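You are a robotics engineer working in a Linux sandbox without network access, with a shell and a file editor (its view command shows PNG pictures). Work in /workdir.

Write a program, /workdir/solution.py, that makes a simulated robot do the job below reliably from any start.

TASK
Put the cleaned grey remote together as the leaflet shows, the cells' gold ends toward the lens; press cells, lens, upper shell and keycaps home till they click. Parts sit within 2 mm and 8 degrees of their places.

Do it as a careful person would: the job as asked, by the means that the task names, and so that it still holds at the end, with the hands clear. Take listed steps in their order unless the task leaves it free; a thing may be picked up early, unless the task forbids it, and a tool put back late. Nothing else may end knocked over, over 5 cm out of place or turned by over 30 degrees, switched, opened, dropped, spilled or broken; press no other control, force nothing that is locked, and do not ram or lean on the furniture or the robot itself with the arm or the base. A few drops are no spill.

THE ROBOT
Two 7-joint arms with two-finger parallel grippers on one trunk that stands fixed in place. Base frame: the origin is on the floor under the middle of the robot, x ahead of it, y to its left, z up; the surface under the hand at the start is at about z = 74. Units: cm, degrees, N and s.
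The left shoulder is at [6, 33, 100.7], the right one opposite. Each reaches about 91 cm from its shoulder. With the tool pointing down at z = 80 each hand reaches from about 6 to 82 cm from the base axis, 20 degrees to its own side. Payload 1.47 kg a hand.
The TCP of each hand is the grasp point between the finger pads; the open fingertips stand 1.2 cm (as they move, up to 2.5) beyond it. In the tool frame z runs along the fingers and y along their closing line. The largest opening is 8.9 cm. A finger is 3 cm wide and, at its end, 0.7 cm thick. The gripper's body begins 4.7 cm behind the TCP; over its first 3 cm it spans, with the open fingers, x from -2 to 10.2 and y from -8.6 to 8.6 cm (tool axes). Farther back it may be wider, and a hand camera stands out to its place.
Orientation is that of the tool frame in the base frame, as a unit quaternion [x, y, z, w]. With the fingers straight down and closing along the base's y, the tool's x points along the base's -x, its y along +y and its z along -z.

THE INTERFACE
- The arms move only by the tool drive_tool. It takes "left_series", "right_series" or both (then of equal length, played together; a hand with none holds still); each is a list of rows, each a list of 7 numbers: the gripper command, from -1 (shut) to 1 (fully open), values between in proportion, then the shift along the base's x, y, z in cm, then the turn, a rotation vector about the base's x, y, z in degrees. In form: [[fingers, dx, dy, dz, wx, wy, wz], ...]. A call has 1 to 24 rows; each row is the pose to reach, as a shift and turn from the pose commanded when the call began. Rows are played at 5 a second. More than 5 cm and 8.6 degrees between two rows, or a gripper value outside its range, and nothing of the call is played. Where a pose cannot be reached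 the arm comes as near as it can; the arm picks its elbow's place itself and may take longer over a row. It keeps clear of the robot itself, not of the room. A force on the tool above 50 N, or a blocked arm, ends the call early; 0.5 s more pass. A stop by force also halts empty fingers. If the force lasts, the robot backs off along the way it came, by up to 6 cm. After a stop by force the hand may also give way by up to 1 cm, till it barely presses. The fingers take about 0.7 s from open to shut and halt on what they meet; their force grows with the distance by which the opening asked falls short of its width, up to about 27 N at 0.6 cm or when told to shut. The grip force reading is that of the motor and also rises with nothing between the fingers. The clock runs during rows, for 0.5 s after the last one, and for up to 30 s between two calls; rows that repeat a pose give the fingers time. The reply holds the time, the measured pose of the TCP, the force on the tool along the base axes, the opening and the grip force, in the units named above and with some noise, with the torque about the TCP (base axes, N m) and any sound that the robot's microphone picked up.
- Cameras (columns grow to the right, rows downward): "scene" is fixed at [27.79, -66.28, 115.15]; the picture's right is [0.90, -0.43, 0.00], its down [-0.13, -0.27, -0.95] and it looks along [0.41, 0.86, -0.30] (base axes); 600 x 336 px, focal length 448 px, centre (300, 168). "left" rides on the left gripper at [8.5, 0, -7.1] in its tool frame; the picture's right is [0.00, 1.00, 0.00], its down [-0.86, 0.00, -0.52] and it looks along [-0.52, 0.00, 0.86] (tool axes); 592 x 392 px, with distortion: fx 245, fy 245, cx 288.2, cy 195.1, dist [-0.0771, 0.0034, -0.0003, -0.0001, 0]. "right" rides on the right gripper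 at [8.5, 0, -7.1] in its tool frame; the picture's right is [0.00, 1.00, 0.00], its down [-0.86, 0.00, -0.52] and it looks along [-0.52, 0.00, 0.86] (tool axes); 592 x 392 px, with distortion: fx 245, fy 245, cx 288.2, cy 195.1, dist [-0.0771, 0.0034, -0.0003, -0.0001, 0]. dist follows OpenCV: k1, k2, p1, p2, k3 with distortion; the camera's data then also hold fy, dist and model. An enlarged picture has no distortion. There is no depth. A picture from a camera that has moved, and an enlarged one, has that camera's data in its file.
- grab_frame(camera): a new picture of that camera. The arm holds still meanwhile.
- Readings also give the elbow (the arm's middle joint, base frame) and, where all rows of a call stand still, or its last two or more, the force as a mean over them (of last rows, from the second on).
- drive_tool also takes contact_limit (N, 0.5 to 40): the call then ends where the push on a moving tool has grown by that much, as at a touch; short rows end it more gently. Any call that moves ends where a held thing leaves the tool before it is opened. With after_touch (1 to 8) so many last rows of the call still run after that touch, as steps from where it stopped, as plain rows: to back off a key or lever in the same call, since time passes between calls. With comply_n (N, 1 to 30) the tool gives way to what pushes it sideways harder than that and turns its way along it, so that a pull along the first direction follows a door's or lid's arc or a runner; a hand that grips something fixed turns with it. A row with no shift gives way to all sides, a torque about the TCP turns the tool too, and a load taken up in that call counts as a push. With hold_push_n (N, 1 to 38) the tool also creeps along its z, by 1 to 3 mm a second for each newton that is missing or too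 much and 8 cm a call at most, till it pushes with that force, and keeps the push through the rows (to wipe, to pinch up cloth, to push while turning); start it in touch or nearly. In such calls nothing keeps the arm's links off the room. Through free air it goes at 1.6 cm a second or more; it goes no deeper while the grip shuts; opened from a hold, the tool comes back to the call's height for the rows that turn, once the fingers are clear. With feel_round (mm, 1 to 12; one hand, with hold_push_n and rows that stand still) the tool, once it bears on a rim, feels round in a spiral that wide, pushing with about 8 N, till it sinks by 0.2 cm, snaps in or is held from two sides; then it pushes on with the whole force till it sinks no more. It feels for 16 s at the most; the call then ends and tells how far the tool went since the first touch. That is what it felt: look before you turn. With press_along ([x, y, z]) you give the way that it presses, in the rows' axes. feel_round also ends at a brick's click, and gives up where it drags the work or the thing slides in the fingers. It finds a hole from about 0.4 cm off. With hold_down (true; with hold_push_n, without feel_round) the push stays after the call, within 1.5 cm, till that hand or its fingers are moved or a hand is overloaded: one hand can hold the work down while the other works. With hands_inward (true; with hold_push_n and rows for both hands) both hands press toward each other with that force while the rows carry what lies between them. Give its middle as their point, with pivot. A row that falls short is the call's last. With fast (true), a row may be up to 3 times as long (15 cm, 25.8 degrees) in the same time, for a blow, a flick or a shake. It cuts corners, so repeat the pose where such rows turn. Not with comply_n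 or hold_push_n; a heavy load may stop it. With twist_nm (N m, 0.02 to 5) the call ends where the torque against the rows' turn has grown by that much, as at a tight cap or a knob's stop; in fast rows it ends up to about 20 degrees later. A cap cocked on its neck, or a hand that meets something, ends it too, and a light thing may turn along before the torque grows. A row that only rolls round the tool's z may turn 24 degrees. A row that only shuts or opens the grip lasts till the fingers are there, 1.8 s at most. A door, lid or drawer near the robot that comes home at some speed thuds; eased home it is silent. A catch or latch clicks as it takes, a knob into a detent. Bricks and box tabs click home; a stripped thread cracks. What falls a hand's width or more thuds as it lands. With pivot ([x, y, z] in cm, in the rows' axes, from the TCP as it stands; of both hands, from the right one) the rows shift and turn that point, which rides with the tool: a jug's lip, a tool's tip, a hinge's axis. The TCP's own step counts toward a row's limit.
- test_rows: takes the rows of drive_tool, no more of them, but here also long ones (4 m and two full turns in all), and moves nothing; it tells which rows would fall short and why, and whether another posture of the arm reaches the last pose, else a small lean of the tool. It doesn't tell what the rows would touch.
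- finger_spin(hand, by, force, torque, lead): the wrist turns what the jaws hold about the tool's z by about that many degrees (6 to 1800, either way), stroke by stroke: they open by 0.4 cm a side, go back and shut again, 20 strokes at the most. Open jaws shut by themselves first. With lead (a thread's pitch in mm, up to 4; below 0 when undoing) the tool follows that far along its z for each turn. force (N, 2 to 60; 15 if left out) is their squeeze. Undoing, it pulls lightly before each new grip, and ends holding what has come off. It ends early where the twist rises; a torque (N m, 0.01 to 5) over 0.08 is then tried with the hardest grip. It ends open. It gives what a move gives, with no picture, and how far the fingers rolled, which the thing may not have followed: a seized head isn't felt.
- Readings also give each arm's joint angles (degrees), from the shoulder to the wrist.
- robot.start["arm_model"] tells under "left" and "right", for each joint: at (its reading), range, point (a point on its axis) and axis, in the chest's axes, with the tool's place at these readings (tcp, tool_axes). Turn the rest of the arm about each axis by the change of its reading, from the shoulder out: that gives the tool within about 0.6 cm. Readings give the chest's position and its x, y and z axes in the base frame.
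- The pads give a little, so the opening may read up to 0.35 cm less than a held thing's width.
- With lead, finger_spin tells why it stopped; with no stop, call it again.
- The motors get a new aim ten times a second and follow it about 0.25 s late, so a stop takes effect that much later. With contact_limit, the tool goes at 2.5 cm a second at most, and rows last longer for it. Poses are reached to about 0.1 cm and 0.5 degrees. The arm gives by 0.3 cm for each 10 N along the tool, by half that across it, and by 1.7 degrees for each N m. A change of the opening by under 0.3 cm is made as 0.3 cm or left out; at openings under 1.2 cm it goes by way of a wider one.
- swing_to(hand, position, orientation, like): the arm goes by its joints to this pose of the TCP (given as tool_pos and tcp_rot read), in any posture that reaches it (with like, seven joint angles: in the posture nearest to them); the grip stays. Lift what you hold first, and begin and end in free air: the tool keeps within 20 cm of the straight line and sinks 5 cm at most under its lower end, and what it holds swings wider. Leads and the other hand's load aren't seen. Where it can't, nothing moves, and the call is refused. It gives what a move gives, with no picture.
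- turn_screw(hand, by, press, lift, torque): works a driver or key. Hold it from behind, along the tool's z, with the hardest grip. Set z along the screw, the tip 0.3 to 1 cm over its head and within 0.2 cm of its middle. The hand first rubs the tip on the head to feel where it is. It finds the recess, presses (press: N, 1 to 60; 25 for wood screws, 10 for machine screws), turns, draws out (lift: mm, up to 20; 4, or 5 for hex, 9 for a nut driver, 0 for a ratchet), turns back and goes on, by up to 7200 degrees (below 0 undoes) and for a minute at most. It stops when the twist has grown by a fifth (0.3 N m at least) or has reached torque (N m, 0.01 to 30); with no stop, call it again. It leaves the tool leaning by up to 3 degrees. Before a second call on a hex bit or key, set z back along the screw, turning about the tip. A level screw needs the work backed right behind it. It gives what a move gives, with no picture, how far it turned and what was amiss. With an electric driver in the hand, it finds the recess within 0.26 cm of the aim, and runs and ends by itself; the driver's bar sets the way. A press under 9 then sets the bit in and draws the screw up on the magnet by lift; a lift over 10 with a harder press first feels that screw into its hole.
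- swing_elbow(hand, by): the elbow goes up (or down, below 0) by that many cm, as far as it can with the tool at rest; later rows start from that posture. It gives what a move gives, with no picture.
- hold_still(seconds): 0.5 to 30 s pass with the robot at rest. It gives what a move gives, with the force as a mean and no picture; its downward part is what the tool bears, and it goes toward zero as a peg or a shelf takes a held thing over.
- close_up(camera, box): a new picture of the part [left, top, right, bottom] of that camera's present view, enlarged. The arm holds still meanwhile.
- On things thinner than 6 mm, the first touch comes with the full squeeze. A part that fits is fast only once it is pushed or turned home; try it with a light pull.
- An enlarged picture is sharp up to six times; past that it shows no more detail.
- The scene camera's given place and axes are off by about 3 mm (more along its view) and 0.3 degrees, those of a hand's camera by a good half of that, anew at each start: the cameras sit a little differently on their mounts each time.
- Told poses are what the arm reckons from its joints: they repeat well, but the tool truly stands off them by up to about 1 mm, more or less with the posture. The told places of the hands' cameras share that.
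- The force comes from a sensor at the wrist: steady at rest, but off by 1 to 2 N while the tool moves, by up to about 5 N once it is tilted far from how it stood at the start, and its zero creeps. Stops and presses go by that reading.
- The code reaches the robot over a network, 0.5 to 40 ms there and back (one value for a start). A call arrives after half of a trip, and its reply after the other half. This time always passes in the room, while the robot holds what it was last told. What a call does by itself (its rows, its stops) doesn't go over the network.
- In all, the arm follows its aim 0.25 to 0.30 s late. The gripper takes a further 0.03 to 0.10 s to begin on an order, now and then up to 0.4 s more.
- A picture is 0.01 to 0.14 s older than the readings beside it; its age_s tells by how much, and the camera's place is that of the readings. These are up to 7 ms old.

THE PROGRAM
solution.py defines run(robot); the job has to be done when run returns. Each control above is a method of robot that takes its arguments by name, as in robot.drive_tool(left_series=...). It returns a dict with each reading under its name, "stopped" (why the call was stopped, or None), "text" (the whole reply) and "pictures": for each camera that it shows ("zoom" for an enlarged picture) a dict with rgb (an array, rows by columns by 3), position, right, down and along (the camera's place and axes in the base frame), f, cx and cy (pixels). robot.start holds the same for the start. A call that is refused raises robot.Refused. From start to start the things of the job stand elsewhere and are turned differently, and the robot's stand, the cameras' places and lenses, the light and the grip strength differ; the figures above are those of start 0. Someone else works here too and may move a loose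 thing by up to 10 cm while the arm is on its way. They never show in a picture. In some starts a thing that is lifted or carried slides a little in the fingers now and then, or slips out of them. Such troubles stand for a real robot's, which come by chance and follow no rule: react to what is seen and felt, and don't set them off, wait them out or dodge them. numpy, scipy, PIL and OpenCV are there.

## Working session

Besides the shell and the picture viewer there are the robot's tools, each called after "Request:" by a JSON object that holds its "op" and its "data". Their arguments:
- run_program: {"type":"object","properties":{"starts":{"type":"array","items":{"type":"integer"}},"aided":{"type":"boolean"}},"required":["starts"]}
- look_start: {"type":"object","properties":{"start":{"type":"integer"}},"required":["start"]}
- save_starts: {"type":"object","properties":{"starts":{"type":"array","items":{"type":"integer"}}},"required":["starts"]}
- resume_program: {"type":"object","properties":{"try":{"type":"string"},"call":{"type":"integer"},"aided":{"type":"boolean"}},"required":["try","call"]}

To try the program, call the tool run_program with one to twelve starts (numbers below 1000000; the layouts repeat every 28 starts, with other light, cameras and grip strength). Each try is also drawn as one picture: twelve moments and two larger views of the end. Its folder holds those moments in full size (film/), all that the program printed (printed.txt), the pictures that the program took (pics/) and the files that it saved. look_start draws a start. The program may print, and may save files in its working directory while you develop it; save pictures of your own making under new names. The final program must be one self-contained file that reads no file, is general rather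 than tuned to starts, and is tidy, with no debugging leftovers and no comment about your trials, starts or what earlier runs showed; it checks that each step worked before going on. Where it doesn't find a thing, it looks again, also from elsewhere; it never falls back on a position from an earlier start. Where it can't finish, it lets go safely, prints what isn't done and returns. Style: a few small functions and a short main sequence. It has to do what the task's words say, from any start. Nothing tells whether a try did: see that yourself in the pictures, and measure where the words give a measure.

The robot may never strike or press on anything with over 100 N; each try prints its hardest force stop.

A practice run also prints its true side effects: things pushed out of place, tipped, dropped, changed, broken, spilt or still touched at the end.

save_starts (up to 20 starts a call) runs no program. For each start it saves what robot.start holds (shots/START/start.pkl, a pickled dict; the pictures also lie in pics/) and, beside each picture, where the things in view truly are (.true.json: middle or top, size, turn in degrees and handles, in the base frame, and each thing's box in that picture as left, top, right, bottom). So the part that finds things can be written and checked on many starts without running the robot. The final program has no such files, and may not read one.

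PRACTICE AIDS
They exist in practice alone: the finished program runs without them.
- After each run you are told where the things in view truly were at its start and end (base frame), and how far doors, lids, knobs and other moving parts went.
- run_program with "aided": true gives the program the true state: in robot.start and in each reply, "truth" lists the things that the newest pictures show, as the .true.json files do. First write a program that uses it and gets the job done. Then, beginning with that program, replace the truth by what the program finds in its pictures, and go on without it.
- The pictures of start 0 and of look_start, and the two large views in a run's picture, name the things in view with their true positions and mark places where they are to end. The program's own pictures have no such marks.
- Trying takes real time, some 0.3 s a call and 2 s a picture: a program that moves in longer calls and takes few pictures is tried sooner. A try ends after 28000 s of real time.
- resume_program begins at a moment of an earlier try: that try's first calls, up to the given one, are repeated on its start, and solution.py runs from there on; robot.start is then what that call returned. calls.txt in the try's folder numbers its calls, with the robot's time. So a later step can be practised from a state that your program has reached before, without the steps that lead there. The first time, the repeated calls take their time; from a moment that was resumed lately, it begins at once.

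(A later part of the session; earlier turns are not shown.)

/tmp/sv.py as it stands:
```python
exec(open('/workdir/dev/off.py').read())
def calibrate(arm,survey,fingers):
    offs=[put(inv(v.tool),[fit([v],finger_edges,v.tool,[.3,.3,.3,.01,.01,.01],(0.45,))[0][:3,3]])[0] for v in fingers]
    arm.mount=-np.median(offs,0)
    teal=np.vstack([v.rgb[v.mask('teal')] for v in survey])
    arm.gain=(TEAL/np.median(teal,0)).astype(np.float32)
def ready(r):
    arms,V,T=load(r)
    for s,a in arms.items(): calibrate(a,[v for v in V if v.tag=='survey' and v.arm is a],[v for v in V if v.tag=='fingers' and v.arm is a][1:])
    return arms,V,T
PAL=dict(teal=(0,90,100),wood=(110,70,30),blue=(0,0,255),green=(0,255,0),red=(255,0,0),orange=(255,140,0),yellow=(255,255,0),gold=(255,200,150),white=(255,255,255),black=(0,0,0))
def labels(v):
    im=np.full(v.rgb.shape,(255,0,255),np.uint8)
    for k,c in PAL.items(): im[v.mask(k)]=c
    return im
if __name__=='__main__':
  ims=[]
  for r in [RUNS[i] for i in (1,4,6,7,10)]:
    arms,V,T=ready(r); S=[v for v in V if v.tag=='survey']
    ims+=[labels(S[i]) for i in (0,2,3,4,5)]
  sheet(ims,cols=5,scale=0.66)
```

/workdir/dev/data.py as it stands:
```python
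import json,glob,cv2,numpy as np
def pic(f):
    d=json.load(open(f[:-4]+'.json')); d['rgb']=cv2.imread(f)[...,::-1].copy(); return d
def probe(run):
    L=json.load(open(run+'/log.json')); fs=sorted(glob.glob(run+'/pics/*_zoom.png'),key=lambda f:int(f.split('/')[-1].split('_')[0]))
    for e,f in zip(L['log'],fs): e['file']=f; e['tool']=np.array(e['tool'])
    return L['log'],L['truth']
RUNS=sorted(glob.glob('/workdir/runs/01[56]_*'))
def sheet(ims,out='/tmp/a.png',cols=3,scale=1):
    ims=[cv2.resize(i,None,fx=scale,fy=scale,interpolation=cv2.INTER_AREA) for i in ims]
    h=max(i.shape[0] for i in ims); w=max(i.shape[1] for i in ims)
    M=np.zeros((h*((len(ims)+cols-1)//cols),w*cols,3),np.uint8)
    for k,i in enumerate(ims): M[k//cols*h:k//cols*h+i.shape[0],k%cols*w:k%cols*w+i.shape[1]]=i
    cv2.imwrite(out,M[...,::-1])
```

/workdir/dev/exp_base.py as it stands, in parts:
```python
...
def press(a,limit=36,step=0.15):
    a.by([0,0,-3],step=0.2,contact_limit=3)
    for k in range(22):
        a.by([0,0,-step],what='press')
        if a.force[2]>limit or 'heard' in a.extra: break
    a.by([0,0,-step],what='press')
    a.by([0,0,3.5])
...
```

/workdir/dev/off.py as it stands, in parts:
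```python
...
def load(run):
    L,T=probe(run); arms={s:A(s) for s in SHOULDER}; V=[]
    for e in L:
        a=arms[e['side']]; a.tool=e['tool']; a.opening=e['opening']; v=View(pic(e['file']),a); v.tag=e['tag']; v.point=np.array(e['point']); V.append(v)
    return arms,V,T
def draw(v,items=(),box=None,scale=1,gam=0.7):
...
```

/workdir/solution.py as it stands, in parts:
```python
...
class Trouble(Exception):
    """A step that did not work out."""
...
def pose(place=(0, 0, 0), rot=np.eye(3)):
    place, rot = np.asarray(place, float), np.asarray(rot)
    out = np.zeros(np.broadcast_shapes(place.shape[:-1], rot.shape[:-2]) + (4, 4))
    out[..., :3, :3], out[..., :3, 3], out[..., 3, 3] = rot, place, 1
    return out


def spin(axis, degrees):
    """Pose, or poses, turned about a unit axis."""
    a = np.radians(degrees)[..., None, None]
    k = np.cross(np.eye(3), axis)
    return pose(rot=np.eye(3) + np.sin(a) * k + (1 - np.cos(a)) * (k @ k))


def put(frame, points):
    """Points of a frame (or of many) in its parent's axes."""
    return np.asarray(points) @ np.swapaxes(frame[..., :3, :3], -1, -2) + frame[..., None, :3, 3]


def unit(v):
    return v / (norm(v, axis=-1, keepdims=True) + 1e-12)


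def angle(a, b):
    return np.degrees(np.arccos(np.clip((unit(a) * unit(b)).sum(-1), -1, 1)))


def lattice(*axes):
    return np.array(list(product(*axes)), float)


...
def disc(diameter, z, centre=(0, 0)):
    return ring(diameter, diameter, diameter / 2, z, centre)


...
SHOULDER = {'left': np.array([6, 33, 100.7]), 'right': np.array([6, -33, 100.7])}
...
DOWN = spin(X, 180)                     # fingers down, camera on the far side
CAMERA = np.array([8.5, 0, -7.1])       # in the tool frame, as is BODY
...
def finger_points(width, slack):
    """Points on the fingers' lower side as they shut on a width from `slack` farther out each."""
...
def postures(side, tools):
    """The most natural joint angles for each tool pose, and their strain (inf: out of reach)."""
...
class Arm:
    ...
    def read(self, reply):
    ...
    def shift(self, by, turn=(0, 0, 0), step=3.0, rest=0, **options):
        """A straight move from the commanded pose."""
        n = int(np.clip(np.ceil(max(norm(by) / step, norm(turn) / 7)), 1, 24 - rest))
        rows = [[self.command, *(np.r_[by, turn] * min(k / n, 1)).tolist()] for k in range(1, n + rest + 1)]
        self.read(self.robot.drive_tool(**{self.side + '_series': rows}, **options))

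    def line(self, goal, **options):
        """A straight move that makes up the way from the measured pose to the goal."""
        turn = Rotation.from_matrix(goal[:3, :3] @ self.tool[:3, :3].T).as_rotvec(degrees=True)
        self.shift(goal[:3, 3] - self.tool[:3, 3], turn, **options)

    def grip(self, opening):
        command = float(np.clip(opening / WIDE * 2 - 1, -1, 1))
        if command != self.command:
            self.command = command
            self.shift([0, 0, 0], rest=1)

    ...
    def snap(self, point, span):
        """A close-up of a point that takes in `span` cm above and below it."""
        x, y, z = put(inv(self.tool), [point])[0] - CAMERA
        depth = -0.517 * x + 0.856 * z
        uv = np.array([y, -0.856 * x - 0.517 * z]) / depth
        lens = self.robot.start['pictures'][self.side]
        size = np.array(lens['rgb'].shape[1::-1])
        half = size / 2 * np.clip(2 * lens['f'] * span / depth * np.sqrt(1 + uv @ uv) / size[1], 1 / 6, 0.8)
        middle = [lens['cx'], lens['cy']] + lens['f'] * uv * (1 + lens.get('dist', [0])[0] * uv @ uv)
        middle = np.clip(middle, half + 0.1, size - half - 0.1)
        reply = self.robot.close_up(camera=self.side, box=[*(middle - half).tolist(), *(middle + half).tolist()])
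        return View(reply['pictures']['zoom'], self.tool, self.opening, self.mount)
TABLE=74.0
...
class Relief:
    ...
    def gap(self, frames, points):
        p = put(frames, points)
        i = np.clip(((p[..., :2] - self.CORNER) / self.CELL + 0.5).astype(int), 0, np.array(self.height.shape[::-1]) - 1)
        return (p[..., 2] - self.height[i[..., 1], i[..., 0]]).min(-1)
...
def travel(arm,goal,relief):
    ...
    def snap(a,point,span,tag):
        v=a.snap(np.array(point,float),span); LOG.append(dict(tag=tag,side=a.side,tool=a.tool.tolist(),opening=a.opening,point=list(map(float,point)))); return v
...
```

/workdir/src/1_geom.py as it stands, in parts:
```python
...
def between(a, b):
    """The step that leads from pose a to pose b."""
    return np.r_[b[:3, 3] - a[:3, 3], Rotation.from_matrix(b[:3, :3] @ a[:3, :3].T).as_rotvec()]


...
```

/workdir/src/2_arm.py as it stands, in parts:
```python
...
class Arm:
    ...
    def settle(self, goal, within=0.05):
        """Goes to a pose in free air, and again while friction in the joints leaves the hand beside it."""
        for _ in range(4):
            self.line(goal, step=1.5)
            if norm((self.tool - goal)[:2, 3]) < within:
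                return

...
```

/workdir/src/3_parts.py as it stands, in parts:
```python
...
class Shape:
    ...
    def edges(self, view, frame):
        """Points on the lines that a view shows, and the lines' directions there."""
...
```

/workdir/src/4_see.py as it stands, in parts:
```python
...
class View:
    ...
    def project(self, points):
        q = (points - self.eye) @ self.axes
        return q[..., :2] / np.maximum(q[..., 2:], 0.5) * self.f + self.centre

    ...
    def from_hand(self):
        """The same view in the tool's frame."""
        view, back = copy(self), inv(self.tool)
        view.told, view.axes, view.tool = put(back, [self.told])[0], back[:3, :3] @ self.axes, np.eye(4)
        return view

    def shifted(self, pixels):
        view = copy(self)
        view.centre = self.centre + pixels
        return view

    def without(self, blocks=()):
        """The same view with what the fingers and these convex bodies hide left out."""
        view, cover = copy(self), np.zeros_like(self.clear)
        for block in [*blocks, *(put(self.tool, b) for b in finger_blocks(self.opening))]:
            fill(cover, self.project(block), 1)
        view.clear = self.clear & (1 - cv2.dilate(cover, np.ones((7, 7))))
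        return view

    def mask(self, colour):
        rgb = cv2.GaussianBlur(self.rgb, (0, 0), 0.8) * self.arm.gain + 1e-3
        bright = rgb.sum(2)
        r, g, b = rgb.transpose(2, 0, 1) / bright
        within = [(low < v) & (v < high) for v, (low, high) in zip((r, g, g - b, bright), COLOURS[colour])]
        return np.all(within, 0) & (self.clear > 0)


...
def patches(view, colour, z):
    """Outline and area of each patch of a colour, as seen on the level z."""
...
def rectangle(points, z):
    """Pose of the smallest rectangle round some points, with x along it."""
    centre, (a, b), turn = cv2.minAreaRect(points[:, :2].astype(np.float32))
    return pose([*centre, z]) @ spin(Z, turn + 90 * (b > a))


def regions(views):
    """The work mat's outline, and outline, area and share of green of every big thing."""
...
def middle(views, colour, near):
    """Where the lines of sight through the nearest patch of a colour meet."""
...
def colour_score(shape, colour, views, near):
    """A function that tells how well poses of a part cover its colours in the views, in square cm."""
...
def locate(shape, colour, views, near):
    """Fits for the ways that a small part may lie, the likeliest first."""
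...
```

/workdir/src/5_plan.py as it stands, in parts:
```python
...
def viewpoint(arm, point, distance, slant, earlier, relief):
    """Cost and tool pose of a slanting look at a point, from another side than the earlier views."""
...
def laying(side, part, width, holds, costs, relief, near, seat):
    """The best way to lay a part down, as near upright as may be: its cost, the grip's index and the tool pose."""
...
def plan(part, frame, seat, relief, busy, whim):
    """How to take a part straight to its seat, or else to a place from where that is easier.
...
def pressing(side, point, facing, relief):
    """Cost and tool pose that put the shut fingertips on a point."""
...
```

View /tmp/a.png

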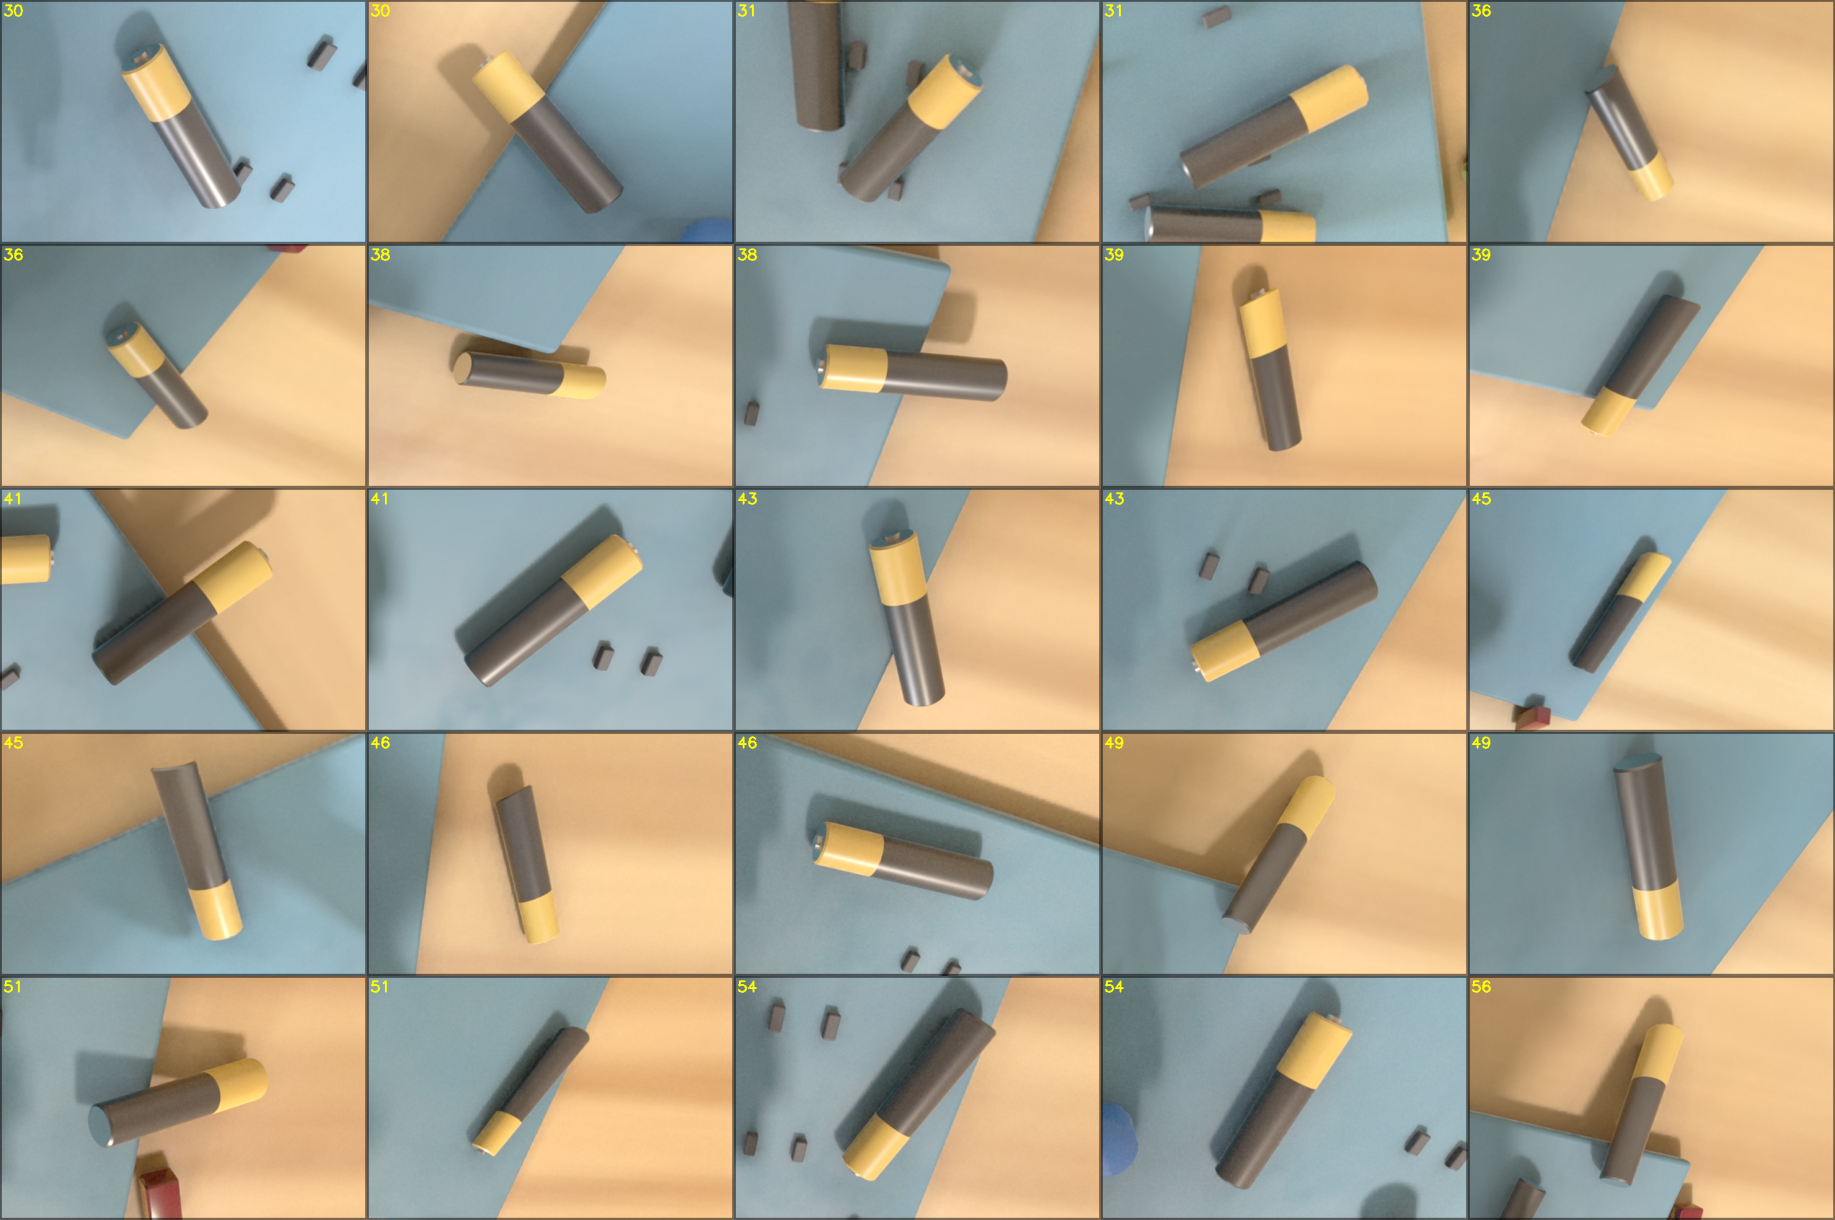

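```bash
cd /workdir; cat > src/6_job.py <<'E'


# ---------------------------------------------------------------- the workplace

PARK = {'left': pose([36, 45, 102]) @ DOWN, 'right': pose([36, -45, 102]) @ DOWN}
SUPPORT = 0.7       # height of the blocks under the circuit board and the key mat


class Thing:
    """A loose thing: a patch of colour at first, a shape with its pose after a close look."""

    def __init__(self, colour, block, shape=None, doubt=0.0):
        self.colour, self.block, self.shape, self.doubt = colour, block, shape, doubt
        self.pose = None

    @property
    def place(self):
        return (self.block.min(0) + self.block.max(0)) / 2

    def put_at(self, shape, frame):
        self.shape, self.pose, self.block = shape, frame, put(frame, shape.points)
        return self


def prism(outline, top):
    """The body between an outline on the work mat and a height above it."""
    flat = cv2.convexHull(outline[:, :2].astype(np.float32))[:, 0]
    return np.vstack([np.insert(flat, 2, z, 1) for z in (MAT, MAT + top)])


def small_things(views, ground):
    """One thing for each small patch of a part's colour. Those on something else are in doubt."""
    things = []
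    for colour in sorted({part.colour for part in STEPS}):
        found = [patch for view in views for patch in patches(view, colour, MAT + 0.65) if 0.3 < patch[1] < 12]
        for outline, area in sorted(found, key=lambda patch: -patch[1]):
            thing = Thing(colour, prism(outline, 1.45))
            below = ground.at(thing.place) - MAT
            thing.doubt = abs(np.log(area / 3)) + 10 * (below > 0.4)
            if below < 4 and thing.place[1] > -48 and all(
                    norm(other.place - thing.place) > 1.7 for other in things if other.colour == colour):
                things.append(thing)
    return things


class Workplace:
    """Both arms, and what their cameras have found on the table."""

    def __init__(self, robot):
        self.arms = {side: Arm(robot, side) for side in SHOULDER}
        self.arm = self.arms['left']
        self.mat = self.remote = None
        self.fixed, self.things, self.seated = [], [], []

    def relief(self, but=None):
        blocks = self.fixed + [t.block for t in self.things + self.seated if t is not but and t.doubt < 10]
        return Relief(blocks + ([] if self.mat is None else [put(self.mat, WORK_MAT.points)]))

    def use(self, side):
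        """Gives the work to one arm; the other one stands back."""
        for arm in self.arms.values():
            if arm.side != side and norm(arm.tool - PARK[arm.side]) > 1:
                travel(arm, PARK[arm.side], self.relief())
        self.arm = self.arms.get(side)
        return self.arm

    def scan(self, side):
        """Pictures of one half of the table. The fingers and the mat's colour also gauge the camera."""
        arm, views, mounts = self.use(side), [], []
        arm.grip(5)
        rows = [(50, 12), (61, 18), (69, 33)]
        for (x, tilt), y in zip(rows + rows[::-1], np.repeat([33, 11], 3) * np.sign(SHOULDER[side][1])):
            camera = pose([x, y, 106] + RANDOM.uniform(-1.5, 1.5, 3)) @ spin(Y, -tilt) @ DOWN
            travel(arm, camera @ pose(-CAMERA), self.relief())
            views.append(arm.snap(put(camera, [[-7, 0, 32.3]])[0], 12).without())
            if self.mat is None and x != 61:
                close = arm.snap(put(arm.tool, [[1, 0, 1]])[0], 2.6).from_hand()
                mounts.append(arm.mount - fit([close], finger_edges, np.eye(4), [0.3] * 3 + [0.01] * 3, (0.45,)).pose[:3, 3])
        if mounts:
            arm.mount = np.median(mounts, 0)
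            arm.gain = np.float32(TEAL / np.median(np.vstack([view.rgb[view.mask('teal')] for view in views]), 0))
            log('gauge', side, arm.mount, np.ptp(mounts, axis=0), 1 / arm.gain)  #D
        return views

    def survey(self):
        """Takes stock of the table anew."""
        views = [view for side in sorted(SHOULDER, key=lambda s: s != self.arm.side) for view in self.scan(side)]
        mat, big = regions(views)
        if len(mat) < 10000:
            raise Trouble('the work mat is not to be seen')
        first, self.things = self.mat is None, []
        if first:
            self.mat = rectangle(mat, (TABLE + MAT) / 2)
        for outline, area, green in big:
            place = outline.mean(0)
            log('region', place, round(area), round(green, 2))  #D
            if place[0] > self.mat[0, 3] + 14 and green < 0.5:
                self.fixed += [prism(outline, 0) + [0.56 * k, 0, k] for k in range(26)] * first     # the leaflet leans back
            elif 45 < area < 160 and (self.remote is None or norm(place - self.remote[:3, 3]) > 3):
                shape = BOARD if green > 0.5 else KEY_MAT if area < 88 else UPPER if area < 117 or not first else LOWER
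                self.things.append(Thing('green' if shape is BOARD else 'white', prism(outline, 2.1), shape))
        self.things += small_things(views, self.relief())
        log('spots', ' '.join(f'{t.colour}{t.place[:2].round(1)}{t.doubt:.1f}' for t in self.things if t.doubt < 10))  #D

    def look(self, point, distance, slant, span, earlier):
        """A close-up of a point, by the arm that has the easier way to it."""
        relief = self.relief()
        options = {side: viewpoint(arm, point, distance, slant, earlier, relief) for side, arm in self.arms.items()}
        side = min(options, key=lambda s: options[s][0] + 2 * (s != self.arm.side))
        if np.isinf(options[side][0]):
            raise Trouble('it lies out of reach')
        travel(self.use(side), options[side][1], relief)
        return self.arm.snap(point, span).without()

    def examine_big(self, thing):
        """Finds the pose of a shell, the circuit board or the key mat."""
        shape, views = thing.shape, []
        levels = np.array([TABLE, MAT, MAT + SUPPORT]) + shape.size[2] / 2 * (shape is not LOWER)
        guess = rectangle(thing.block, levels[2 if shape in (BOARD, KEY_MAT) else 1])
        for count in range(1, 5):
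            views.append(self.look(guess[:3, 3], 27, 22, 9.5, views))
            if count > 1:
                fits = [fit(views, shape.edges, guess @ spin(Z, turn), [0.4, 0.4, 0.4, 0.5, 0.5, 2], (0.45, 0.2)) for turn in (0, 180)]
                rival, best = sorted(fits, key=lambda f: f.evidence)
                log('big', shape.size, best.pose[:3, 3], f'q {best.share:.2f} ev {best.evidence:.0f} {rival.evidence:.0f}')  #D
                if best.share > 0.5 and best.evidence > rival.evidence + 10:
                    break
        if best.share < 0.35:
            return self.things.remove(thing)
        rise = min(levels - best.pose[2, 3], key=abs)
        level = pose(rise * Z * (abs(rise) < 0.35)) @ best.pose
        thing.put_at(shape, fit(views, shape.edges, level, [0.3, 0.3, 0.02, 0.5, 0.5, 2], (0.2,)).pose)
        compare(thing)  #D

    def examine_small(self, thing):
        """Looks at a patch from several sides, until it is plain what lies there and which way up."""
        shapes = list(dict.fromkeys(p.shape for p in STEPS if p.colour == thing.colour and not p.shape.big))
        near, views = thing.place, []
        for count in range(1, 6):
            views.append(self.look(near, 16, 42, 1.1 + 0.7 * shapes[0].size.max(), views))
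            if not any(area > 0.25 for _, area in patches(views[0], thing.colour, near[2])):
                log('absent', thing.colour, near)  #D
                return self.things.remove(thing)
            near = middle(views, thing.colour, near)
            if count > 1:
                fits = [(f, shape) for shape in shapes for f in locate(shape, thing.colour, views, near)]
                best, shape = max(fits, key=lambda pair: pair[0].evidence)
                rivals = [f.evidence for f, s in fits if s is not shape or angle(f.pose[:3, 2], best.pose[:3, 2]) > 30]
                log('small', thing.colour, shape.size, f'n {count} tilt {angle(best.pose[:3, 2], Z):.0f} q {best.share:.2f} ev {best.evidence:.0f} {max(rivals, default=0):.0f}')  #D
                if best.evidence > max(rivals, default=0) + 25 and best.share > 0.55 or count > 2 and best.share < 0.4:
                    break
        keep(views, shape, best)  #D
        if best.share < 0.4 or any(norm(t.place - best.pose[:3, 3]) < 0.7 for t in self.things + self.seated if t.pose is not None):
            return self.things.remove(thing)
        roll = np.degrees(np.arctan2(best.pose[2, 1], best.pose[2, 0])) * shape.round
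        thing.put_at(shape, best.pose @ spin(Z, roll))
        thing.doubt = 0
        compare(thing)  #D
        self.note_surroundings(thing, views)

    def note_surroundings(self, thing, views):
        """Drops the patches that a part explains; notes the chocks and the mat's edge near it."""
        own = Relief([put(thing.pose, thing.shape.points * (1 + 0.7 / thing.shape.size))])
        self.things = [t for t in self.things if t.shape or own.at(t.place) == TABLE]
        views = [view.without([thing.block]) for view in views]
        self.mat = fit(views, WORK_MAT.edges, self.remote @ pose([0, 0, (TABLE - MAT) / 2]) @ spin(Z, 90),
                       [0.2, 0.2, 0.01, 0.01, 0.01, 0.3], (0.35,)).pose
        for view in views:
            for outline, area in patches(view, 'black', MAT + 0.17):
                speck = outline.mean(0)
                if 0.04 < area < 0.5 and (abs(put(inv(self.mat), [speck])[0, :2]) < WORK_MAT.size[:2] / 2 - 1).all() \
                        and norm(speck - self.remote[:3, 3]) > 10:
                    self.fixed.append(disc(0.5, MAT + 0.33, speck[:2]))

    def examine(self, thing):
        (self.examine_big if thing.shape and thing.shape.big else self.examine_small)(thing)

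    def find(self, shape, colour):
        """A loose thing of this kind, with its pose and those of its close neighbours known."""
        for search in range(4):
            for thing in sorted(self.things, key=lambda t: t.doubt):
                if thing in self.things and thing.pose is None and thing.colour == colour \
                        and thing.shape is (shape if shape.big else None) and (thing.doubt < 10 or search > 1):
                    self.examine(thing)
                if thing in self.things and thing.pose is not None and (thing.shape, thing.colour) == (shape, colour):
                    for other in sorted(self.things, key=lambda t: t.colour != 'gold'):
                        if other in self.things and not other.shape and other.doubt < 10 and not shape.big \
                                and norm((other.block[:, None] - thing.block)[..., :2], axis=2).min() < 1.3:
                            self.examine(other)
                    return thing
            self.survey()
        raise Trouble('it is nowhere to be seen')

    def find_remote(self):
        shell = self.find(LOWER, 'white')
        self.things.remove(shell)
        self.remote = shell.pose
        self.fixed += [put(self.remote, block) for block in LOWER_BLOCKS]


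# ---------------------------------------------------------------- the job

ENTRY = 1.5         # height over its goal from which a hand goes down slowly


def descend(arm, goal, beyond, force, way=-Z):
    """Goes gently to a pose and `beyond` it, unless it touches something; tells how far short it ends."""
    arm.line(pose(-ENTRY * way) @ goal, step=0.5, contact_limit=6)
    if not arm.stopped:
        arm.settle(pose(-ENTRY * way) @ goal)
        arm.line(pose(beyond * way) @ goal, step=0.1, contact_limit=force)
    log('descend', (arm.tool - goal)[:3, 3], arm.force, arm.stopped)  #D
    return (goal - arm.tool)[:3, 3] @ way


def pick(place, thing, move):
    """Takes a part, after a last look at it from above."""
    arm, shape = place.use(move.side), thing.shape
    across = move.pick[:3, 1]
    way = unit(across * across[2] - Z)
    arm.grip(move.width + 2 * SLACK)
    travel(arm, pose(-HOVER * way) @ move.pick, place.relief())
    view = arm.snap(thing.place, 1.2 + 0.4 * shape.size.max()).without()
    seen = fit([view], shape.edges, thing.pose, [0.15, 0.15, 0.02, 0.3, 0.3, 2], (0.3, 0.1))
    cover = 1 if shape.big else colour_score(shape, thing.colour, [view], thing.place)(seen.pose[None])[0]
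    log('relook', between(thing.pose, seen.pose)[:3], f'q {seen.share:.2f} cover {cover:.2f}')  #D
    keep([view], shape, seen)  #D
    if seen.share < 0.35 or cover < 0 or norm(between(thing.pose, seen.pose)) > 0.4:
        raise Trouble('it no longer lies where it was')
    if descend(arm, seen.pose @ inv(thing.pose) @ move.pick, 0, 3, way) > 0.15:
        raise Trouble('the fingers met something on their way down')
    arm.grip(0)
    log('closed', arm.opening, arm.force)  #D
    if not -0.4 < arm.opening - move.width < 0.25:
        arm.grip(move.width + 2 * SLACK)
        raise Trouble('the fingers missed it')
    arm.load = move
    place.things.remove(thing)
    if shape.big and thing.block[:, 2].min() > MAT + 0.3:
        place.fixed.append(prism(thing.block, SUPPORT))
    arm.shift(-HOVER * way, step=1)


def in_hand(arm):
    """Pose of the held part in the tool frame, as the hand's camera sees it."""
    shape, guess = arm.load.shape, inv(arm.load.grip)
    view = arm.snap(put(arm.tool, [guess[:3, 3] + 2 * X * shape.big])[0], 0.9 + 0.33 * shape.size.max()).from_hand()
    seen = fit([view], shape.edges, guess, [0.25, 0.02, 0.1, 0.5, 6, 0.5], (0.35, 0.12))
    log('in hand', between(guess, seen.pose)[:3], np.degrees(between(guess, seen.pose)[3:]), f'q {seen.share:.2f}')  #D
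    keep([view], shape, seen)  #D
    if seen.share < 0.3:
        raise Trouble('it has shifted in the fingers')
    arm.load = arm.load._replace(grip=inv(seen.pose))
    return seen.pose


def sight_remote(place, point, span):
    """The remote's pose as the working arm's camera sees it."""
    arm = place.arm
    hidden = [put(arm.tool @ inv(arm.load.grip), arm.load.shape.points)] if arm.load else []
    upper = [thing for thing in place.seated if thing.shape is UPPER]
    shape, guess = (UPPER, upper[0].pose) if upper else (LOWER, place.remote)
    hidden += [thing.block for thing in place.seated[place.seated.index(upper[0]) + 1 if upper else 0:]]
    view = arm.snap(point, span).without(hidden)
    seen = fit([view], shape.edges, guess, [0.15, 0.15, 0.06, 0.1, 0.1, 0.4], (0.3, 0.1))
    log('remote', between(guess, seen.pose)[:3], np.degrees(between(guess, seen.pose)[3:]), f'q {seen.share:.2f}')  #D
    keep([view], shape, seen)  #D
    if seen.share < 0.3:
        raise Trouble('its seat is not to be made out')
    return seen.pose @ inv(guess) @ place.remote


def let_go(arm):
    width, arm.load = arm.load.width, None
    arm.grip(width + 0.55)
    arm.shift(HOVER * Z, step=1)


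def insert(place, part):
    """Sets the held part into its seat, and tells where that is."""
    arm, relief = place.arm, place.relief()
    aside = place.remote[:3, 1] * np.sign(SHOULDER[arm.side][1]) * 7 * part.shape.big
    for attempt in range(4):
        travel(arm, pose(HOVER * Z + aside) @ arm.load.place, relief)
        held = in_hand(arm)
        seat = sight_remote(place, (place.remote @ part.seat)[:3, 3], 7 if part.shape.big else 3.5) @ part.seat
        goal = min(seat @ part.shape.turns @ inv(held), key=lambda tool: norm((tool - arm.tool)[:3, :3]))
        arm.load = arm.load._replace(place=goal)
        goal = pose(np.r_[RANDOM.normal(0, 0.04 * attempt, 2), 0]) @ goal
        rest = max(0, -relief.gap(goal[None], finger_points(arm.load.width, 0))[0])
        if np.isinf(postures(arm.side, goal[None])[1][0]):
            break
        if part.shape.big:
            arm.line(pose(HOVER * Z) @ goal)
        short = descend(arm, goal, 0.3, 2.5)
        log('short', round(short, 2), 'rest', round(rest, 2))  #D
        if short < min(rest, part.drop) + 0.27:
            let_go(arm)
            return seat
        arm.shift(HOVER * Z, step=1)
    raise Trouble('it does not go into its seat')


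def press(place, part, seat):
    """Presses a part home with the shut fingers until it clicks."""
    arm, relief = place.arm, place.relief()
    top = np.r_[seat[:2, 3], put(seat, part.shape.points)[:, 2].max()]
    costs, tools = pressing(arm.side, top, place.remote[:3, :3], relief)
    goal = tools[(costs + norm(tools[:, :3, :3] - arm.tool[:3, :3], axis=(1, 2)) / 2).argmin()]
    arm.grip(0)
    travel(arm, pose(2.2 * Z) @ goal, relief)
    rest = arm.force
    short = descend(arm, goal, 0.3, 3)
    way, depth = -Z - 0.27 * unit((top - SHOULDER[arm.side]) * [1, 1, 0]), 0
    while short < 0.6 and not arm.clicked and norm(arm.force - rest) < 40 and depth < 3:
        arm.shift(0.25 * way)
        depth += 0.25
    log('pressed', arm.clicked, (arm.tool - goal)[:3, 3], arm.force - rest, depth)  #D
    arm.shift(-depth * way + HOVER * Z, step=1)
    if not arm.clicked:
        raise Trouble('it does not click home')


def check(place, part, seat):
    """Makes sure by eye that a part lies in its seat."""
    seen = fit([place.arm.snap(seat[:3, 3], 7).without()], part.shape.edges, seat, [0.2, 0.2, 0.1, 1, 1, 1], (0.3, 0.1))
    log('check', between(seat, seen.pose)[:3], np.degrees(between(seat, seen.pose)[3:]), f'q {seen.share:.2f}')  #D
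    if seen.share < 0.35 or norm(between(seat, seen.pose)[:3]) > 0.3:
        raise Trouble('it does not lie in its seat')


def lay_down(place, part, goal=None):
    """Lays the held part on a free spot."""
    arm, move, relief = place.arm, place.arm.load, place.relief()
    if goal is None:
        seat = (place.remote @ part.seat)[:3, 3]
        goal = laying(arm.side, part, move.width, move.grip[None], np.zeros(1), relief, arm.tool[:3, 3], seat)[2]
    if goal is not None:
        travel(arm, pose(HOVER * Z) @ goal, relief)
        descend(arm, goal, 0.4, 2)
    place.things.append(Thing(part.colour, put(arm.tool @ inv(move.grip), part.shape.points), part.shape if part.shape.big else None))
    let_go(arm)


def assemble(place, part):
    """Brings one part home, from wherever it lies or comes to lie."""
    for attempt in range(10):
        thing, seat = None, place.remote @ part.seat
        try:
            if place.arm.load:
                lay_down(place, part)
            thing = place.find(part.shape, part.colour)
            move = plan(part, thing.pose, seat, place.relief(thing), place.arm.side, 0.3 * attempt)
            log('PLAN', part.name, move.side, f'cost {move.cost:.1f} w {move.width} direct {move.direct}', inv(move.grip)[:3, 3], f'tilts {angle(move.pick[:3, 2], -Z):.0f} {angle(move.place[:3, 2], -Z):.0f}')  #D
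            pick(place, thing, move)
            if not move.direct:
                lay_down(place, part, move.place)
                continue
            place.arm.clicked = False
            sighted = insert(place, part)
            thing = Thing(part.colour, put(seat, part.shape.points), part.shape if part.shape.big else None, 10)
            (press if part.clicks else check)(place, part, sighted)
            place.seated.append(Thing(part.colour, thing.block).put_at(part.shape, seat))
            return
        except (Trouble, place.arm.robot.Refused) as trouble:
            print(f'{part.name}: {trouble}')
            place.arm.shift(HOVER * Z, step=1)
            if thing in place.things:
                thing.pose, thing.shape = None, thing.shape if part.shape.big else None
    raise Trouble(f'the {part.name} could not be fitted')


def run(robot):
    place = Workplace(robot)
    try:
        place.find_remote()
        for part in STEPS:
            assemble(place, part)
    except (Trouble, robot.Refused) as trouble:
        print(f'{trouble}; not done:', ', '.join(part.name for part in STEPS[len(place.seated):]))
        if place.arm.load:
            lay_down(place, STEPS[len(place.seated)])
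    place.use(None)
E
cat > dev/hook.py <<'E'


# ---- development only
import pickle, time as _time, traceback as _tb
np.set_printoptions(precision=2, suppress=True, linewidth=250)
_S = dict(truth=[], t=0, n=0, k=0)
_LOG = open('dev.log', 'w')
def log(*a):
    print(f"[{_S['n']} {_S['t']:.0f}s]", *a, file=_LOG, flush=True)
def print(*a, _p=print, **k):
    _p(*a, **k)
    if 'file' not in k: log('!!!', *a)
def compare(thing):
    T = [t for t in _S['truth'] if norm(np.array(t['centre']) - thing.pose[:3, 3]) < 3]
    if T:
        t = min(T, key=lambda t: norm(np.array(t['centre']) - thing.pose[:3, 3]))
        log('   truth', t['name'], t['centre'], 'err', thing.pose[:3, 3] - t['centre'], 'tilt', t['tilt'], round(angle(thing.pose[:3, 2], Z)))
    else: log('   at', thing.pose[:3, 3], 'tilt', round(angle(thing.pose[:3, 2], Z)))
def keep(views, shape, f):
    ims = []
    for v, s in zip(views, f.shifts):
        v = v.shifted(s)
        im = (255 * np.clip(v.rgb / np.percentile(v.rgb, 99.7), 0, 1) ** 0.7).astype(np.uint8)
        im[v.clear == 0] = im[v.clear == 0] * 0.6
        P, _ = shape.edges(v, f.pose)
        for u in v.project(put(f.pose, P)):
            if abs(u).max() < 5000: cv2.circle(im, tuple(np.round(u).astype(int).tolist()), 1, (0, 255, 255), -1)
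        ims.append(cv2.resize(im, (592, 392)))
    cv2.imwrite(f"k{_S['n']:04d}.jpg", np.hstack(ims)[..., ::-1])
class _Robot:
    def __init__(s, robot): s._r = robot; s.start = robot.start; s.Refused = robot.Refused
    def __getattr__(s, name):
        def call(**k):
            r = getattr(s._r, name)(**k); _S['n'] += 1; _S['t'] = r.get('time_s', _S['t'])
            if r.get('truth'): _S['truth'] = r['truth']
            if r.get('heard'): log('   heard', r['heard'])
            if r.get('stopped') and 'contact_limit' not in k: log('   STOP', name, r['stopped'])
            if name == 'close_up':
                a = _S['place'].arms[k['camera']]
                _S.setdefault('pics', []).append(dict(n=_S['n'], side=a.side, tool=a.tool, opening=a.opening, mount=a.mount, gain=a.gain, load=a.load and a.load.grip, truth=r.get('truth')))
            return r
        return call
_init = Workplace.__init__
def _i(self, robot): _init(self, robot); _S['place'] = self
Workplace.__init__ = _i
_run = run
def run(robot):
    t0 = _time.time()
    try: _run(_Robot(robot))
    except Exception: print(_tb.format_exc())
    pickle.dump(_S.get('pics'), open('pics.pkl', 'wb'))
    print('seated', len(_S['place'].seated), 'calls', _S['n'], 'robot s', round(_S['t']), 'real s', round(_time.time() - t0))
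E
cat > build.sh <<'E'
#!/bin/bash
cd /workdir
if [ "$1" = final ]; then cat src/*.py | grep -v '#D$' > solution.py; else cat src/*.py dev/hook.py $1 > solution.py; fi
python3 -m py_compile solution.py && wc -l solution.py
E
chmod +x build.sh; ./build.sh
cat > /tmp/t1.py <<'E'
exec(open('/workdir/dev/off.py').read())
for side in SHOULDER:
  for x,tilt in [(50, 12), (61, 18), (69, 33)]:
    for y in np.array([33,11])*np.sign(SHOULDER[side][1]):
        T=np.array([pose([x,y,106]+d)@spin(Y,-tilt)@DOWN@pose(-CAMERA) for d in lattice(*[[-1.5,1.5]]*3)])
        print(side,x,y,postures(side,T)[1].max().round(2))
for x0,y0 in ((57,5),(67,15),(67,-5)):
    R=pose([x0,y0,MAT]); mat=put(pose([x0,y0,74.45])@spin(Z,90),WORK_MAT.points)
    base=[mat]+[put(R,b) for b in LOWER_BLOCKS]+[lattice([x0+14.2+k*0.56,x0+30],[-70,70],[75+k]) for k in range(26)]
    seated=[]
    for part in STEPS:
        sh=part.shape
        if sh.big: fr=pose([x0,y0+18,MAT+(0.75 if sh is UPPER else .7+sh.size[2]/2)])
        else: fr=pose([x0+5,y0-20,MAT+(sh.size[2] if sh is not CELL else 1.05)/2])@spin(Z,RANDOM.uniform(0,360))@pose(rot=part.seat[:3,:3])
        rel=Relief(base+seated); t0=time.time()
        try:
            m=plan(part,fr,R@part.seat,rel,'right',0)
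            top=np.r_[(R@part.seat)[:2,3], put(R@part.seat, part.shape.points)[:, 2].max()]
            c,tl=pressing(m.side,top,np.eye(3),rel)
            print(x0,y0,part.name,m.side,f'{m.cost:.1f}',m.width,m.direct,inv(m.grip)[:3,3],'tilts %.0f %.0f'%(angle(m.pick[:3,2],-Z),angle(m.place[:3,2],-Z)),'tips %.2f'%(put(m.place,finger_points(m.width,0))[:,2].min()-MAT),'%.1fs'%(time.time()-t0),'press %.1f tilt %.0f'%(c.min(),angle(tl[c.argmin(),:3,2],-Z)))
        except Trouble as e: print(part.name,e)
        seated.append(put(R@part.seat,sh.points))
E
python3 /tmp/t1.py
```

```text
1195 solution.py
left 50 33.0 0.39
left 50 11.0 0.68
left 61 33.0 0.17
left 61 11.0 inf
left 69 33.0 0.25
left 69 11.0 0.84
right 50 -33.0 0.39
right 50 -11.0 0.68
right 61 -33.0 0.17
right 61 -11.0 inf
right 69 -33.0 0.25
right 69 -11.0 0.84
57 5 cell right 0.4 4.38 True [0.6   0.    2.272] tilts 0 0 tips 0.75 0.3s press 0.1 tilt 0
57 5 cell right 0.7 4.38 True [-1.2    0.     2.122] tilts 0 0 tips 0.60 0.3s press 0.1 tilt 0
57 5 lens right 3.1 0.8 True [-0.     0.     2.552] tilts 8 8 tips 0.65 0.2s press 1.4 tilt 10
57 5 circuit board left 6.6 4.4 True [-0.     0.     2.044] tilts 0 0 tips 1.30 0.0s press 0.1 tilt 0
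57 5 key mat left 5.3 4.4 True [-0.     0.     1.969] tilts 0 0 tips 1.47 0.0s press 0.1 tilt 0
57 5 upper shell right 2.9 5.8 True [0.    0.    2.198] tilts 23 23 tips 1.50 0.1s press 0.1 tilt 0
57 5 black keycap right -0.2 1.6 True [-0.     0.     2.499] tilts 0 0 tips 2.95 1.0s press 0.1 tilt 0
57 5 red keycap right 0.4 1.6 True [0.6   0.    2.499] tilts 0 0 tips 2.95 1.0s press 0.5 tilt 0
57 5 green keycap right -0.1 1.47 True [0.    0.    2.498] tilts 0 0 tips 2.95 0.2s press 0.1 tilt 0
57 5 blue keycap right -0.0 3.57 True [-0.    -0.     2.428] tilts 0 0 tips 2.95 0.2s press 0.1 tilt 0
57 5 yellow keycap right -0.1 1.57 True [-0.     0.     2.499] tilts 0 0 tips 2.95 0.2s press 0.1 tilt 0
57 5 orange keycap right -0.1 1.57 True [-0.     0.     2.499] tilts 0 0 tips 2.95 0.2s press 0.1 tilt 0
57 5 white keycap right -0.1 1.6 True [-0.     0.     2.499] tilts 0 0 tips 2.95 1.0s press 0.1 tilt 0
57 5 white keycap right -0.1 1.6 True [-0.     0.     2.499] tilts 0 0 tips 2.95 1.0s press 0.1 tilt 0
57 5 white keycap right -0.1 1.6 True [-0.     0.     2.499] tilts 0 0 tips 2.95 1.0s press 0.1 tilt 0
57 5 white keycap right -0.1 1.6 True [-0.     0.     2.499] tilts 0 0 tips 2.95 1.0s press 0.1 tilt 0
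67 15 cell right 3.2 4.38 True [-0.6    0.     2.347] tilts 15 30 tips 0.43 0.3s press 2.6 tilt 20
67 15 cell left 3.8 4.38 True [ 1.    -0.     2.497] tilts 15 0 tips 0.97 0.3s press 0.1 tilt 0
67 15 lens left 5.7 0.8 True [-0.     0.     2.702] tilts 15 15 tips 0.62 0.2s press 1.3 tilt 10
67 15 circuit board left 8.6 4.4 True [-0.     0.     2.044] tilts 0 0 tips 1.30 0.0s press 0.1 tilt 0
67 15 key mat left 7.3 4.4 True [-0.     0.     1.969] tilts 0 0 tips 1.47 0.0s press 0.1 tilt 0
67 15 upper shell left 5.7 5.8 True [0.    0.    2.198] tilts 23 23 tips 1.50 0.1s press 0.1 tilt 0
67 15 black keycap left 3.0 1.6 True [-0.6    0.     2.574] tilts 15 15 tips 2.83 1.0s press 0.7 tilt 0
67 15 red keycap left 3.0 1.6 True [-0.6    0.     2.574] tilts 15 15 tips 2.83 1.0s press 0.4 tilt 0
67 15 green keycap left 2.6 1.47 True [-0.     0.     2.798] tilts 15 15 tips 2.89 0.2s press 0.1 tilt 0
67 15 blue keycap left 3.4 3.57 True [-0.6   -0.     2.578] tilts 15 15 tips 2.90 0.2s press 0.0 tilt 0
67 15 yellow keycap right 2.8 1.57 True [-0.6    0.     2.799] tilts 23 23 tips 2.94 0.2s press 2.5 tilt 20
67 15 orange keycap left 2.4 1.57 True [-0.     0.     2.799] tilts 15 15 tips 2.89 0.2s press 0.1 tilt 0
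67 15 white keycap right 2.5 1.6 True [-0.     0.     2.649] tilts 15 15 tips 2.75 1.0s press 2.4 tilt 20
67 15 white keycap right 2.1 1.6 True [0.6   0.    2.574] tilts 8 8 tips 2.77 0.9s press 2.1 tilt 20
67 15 white keycap right 1.7 1.6 True [-0.     0.     2.574] tilts 8 8 tips 2.85 1.0s press 2.2 tilt 20
67 15 white keycap right 1.1 1.6 True [-0.     0.     2.574] tilts 8 8 tips 2.85 1.0s press 1.5 tilt 10
67 -5 cell right 0.5 4.38 True [-0.6   -0.     2.272] tilts 0 0 tips 0.75 0.3s press 0.1 tilt 0
67 -5 cell right 0.7 4.38 True [-1.2    0.     2.122] tilts 0 0 tips 0.60 0.2s press 0.1 tilt 0
67 -5 lens right 5.6 1.99 True [-0.    -0.     2.649] tilts 15 15 tips 0.55 0.2s press 2.0 tilt 20
67 -5 circuit board right 6.8 4.4 True [1.    0.    2.119] tilts 23 23 tips 1.25 0.0s press 0.1 tilt 0
67 -5 key mat right 5.2 4.4 True [1.    0.    2.044] tilts 23 23 tips 1.43 0.0s press 0.1 tilt 0
67 -5 upper shell right 2.9 5.8 True [0.    0.    2.198] tilts 23 23 tips 1.50 0.1s press 0.1 tilt 0
67 -5 black keycap right 1.2 1.6 True [-0.     0.     2.574] tilts 8 8 tips 2.85 0.8s press 1.6 tilt 10
67 -5 red keycap right 1.9 1.6 True [-1.     0.     2.574] tilts 15 15 tips 2.93 0.8s press 2.0 tilt 20
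67 -5 green keycap right 0.2 1.47 True [0.    0.    2.498] tilts 0 0 tips 2.95 0.2s press 0.2 tilt 0
67 -5 blue keycap right 0.9 1.47 True [1.    0.    2.498] tilts 0 0 tips 2.95 0.2s press 0.8 tilt 0
67 -5 yellow keycap right -0.1 1.57 True [-0.     0.     2.499] tilts 0 0 tips 2.95 0.2s press 0.1 tilt 0
67 -5 orange keycap right -0.1 1.57 True [-0.     0.     2.499] tilts 0 0 tips 2.95 0.2s press 0.1 tilt 0
67 -5 white keycap right -0.1 1.6 True [-0.     0.     2.499] tilts 0 0 tips 2.95 0.8s press 0.1 tilt 0
67 -5 white keycap right -0.1 1.6 True [-0.     0.     2.499] tilts 0 0 tips 2.95 0.8s press 0.1 tilt 0
67 -5 white keycap right -0.1 1.6 True [-0.     0.     2.499] tilts 0 0 tips 2.95 0.8s press 0.1 tilt 0
67 -5 white keycap right -0.1 1.6 True [-0.     0.     2.499] tilts 0 0 tips 2.95 0.8s press 0.1 tilt 0
```

```bash
cd /workdir; cat > /tmp/lw.py <<'E'
__name__='x'; exec(open('/tmp/sv.py').read())
ims=[]
for r in RUNS[1:7]:
    arms,V,T=ready(r)
    for v in [v for v in V if v.tag=='lower'][:1]:
        ims.append(draw(v,[],gam=0.7,scale=1.5))
sheet(ims[:4],cols=2,scale=1)
E
python3 /tmp/lw.py
```

```text
(no output)
```

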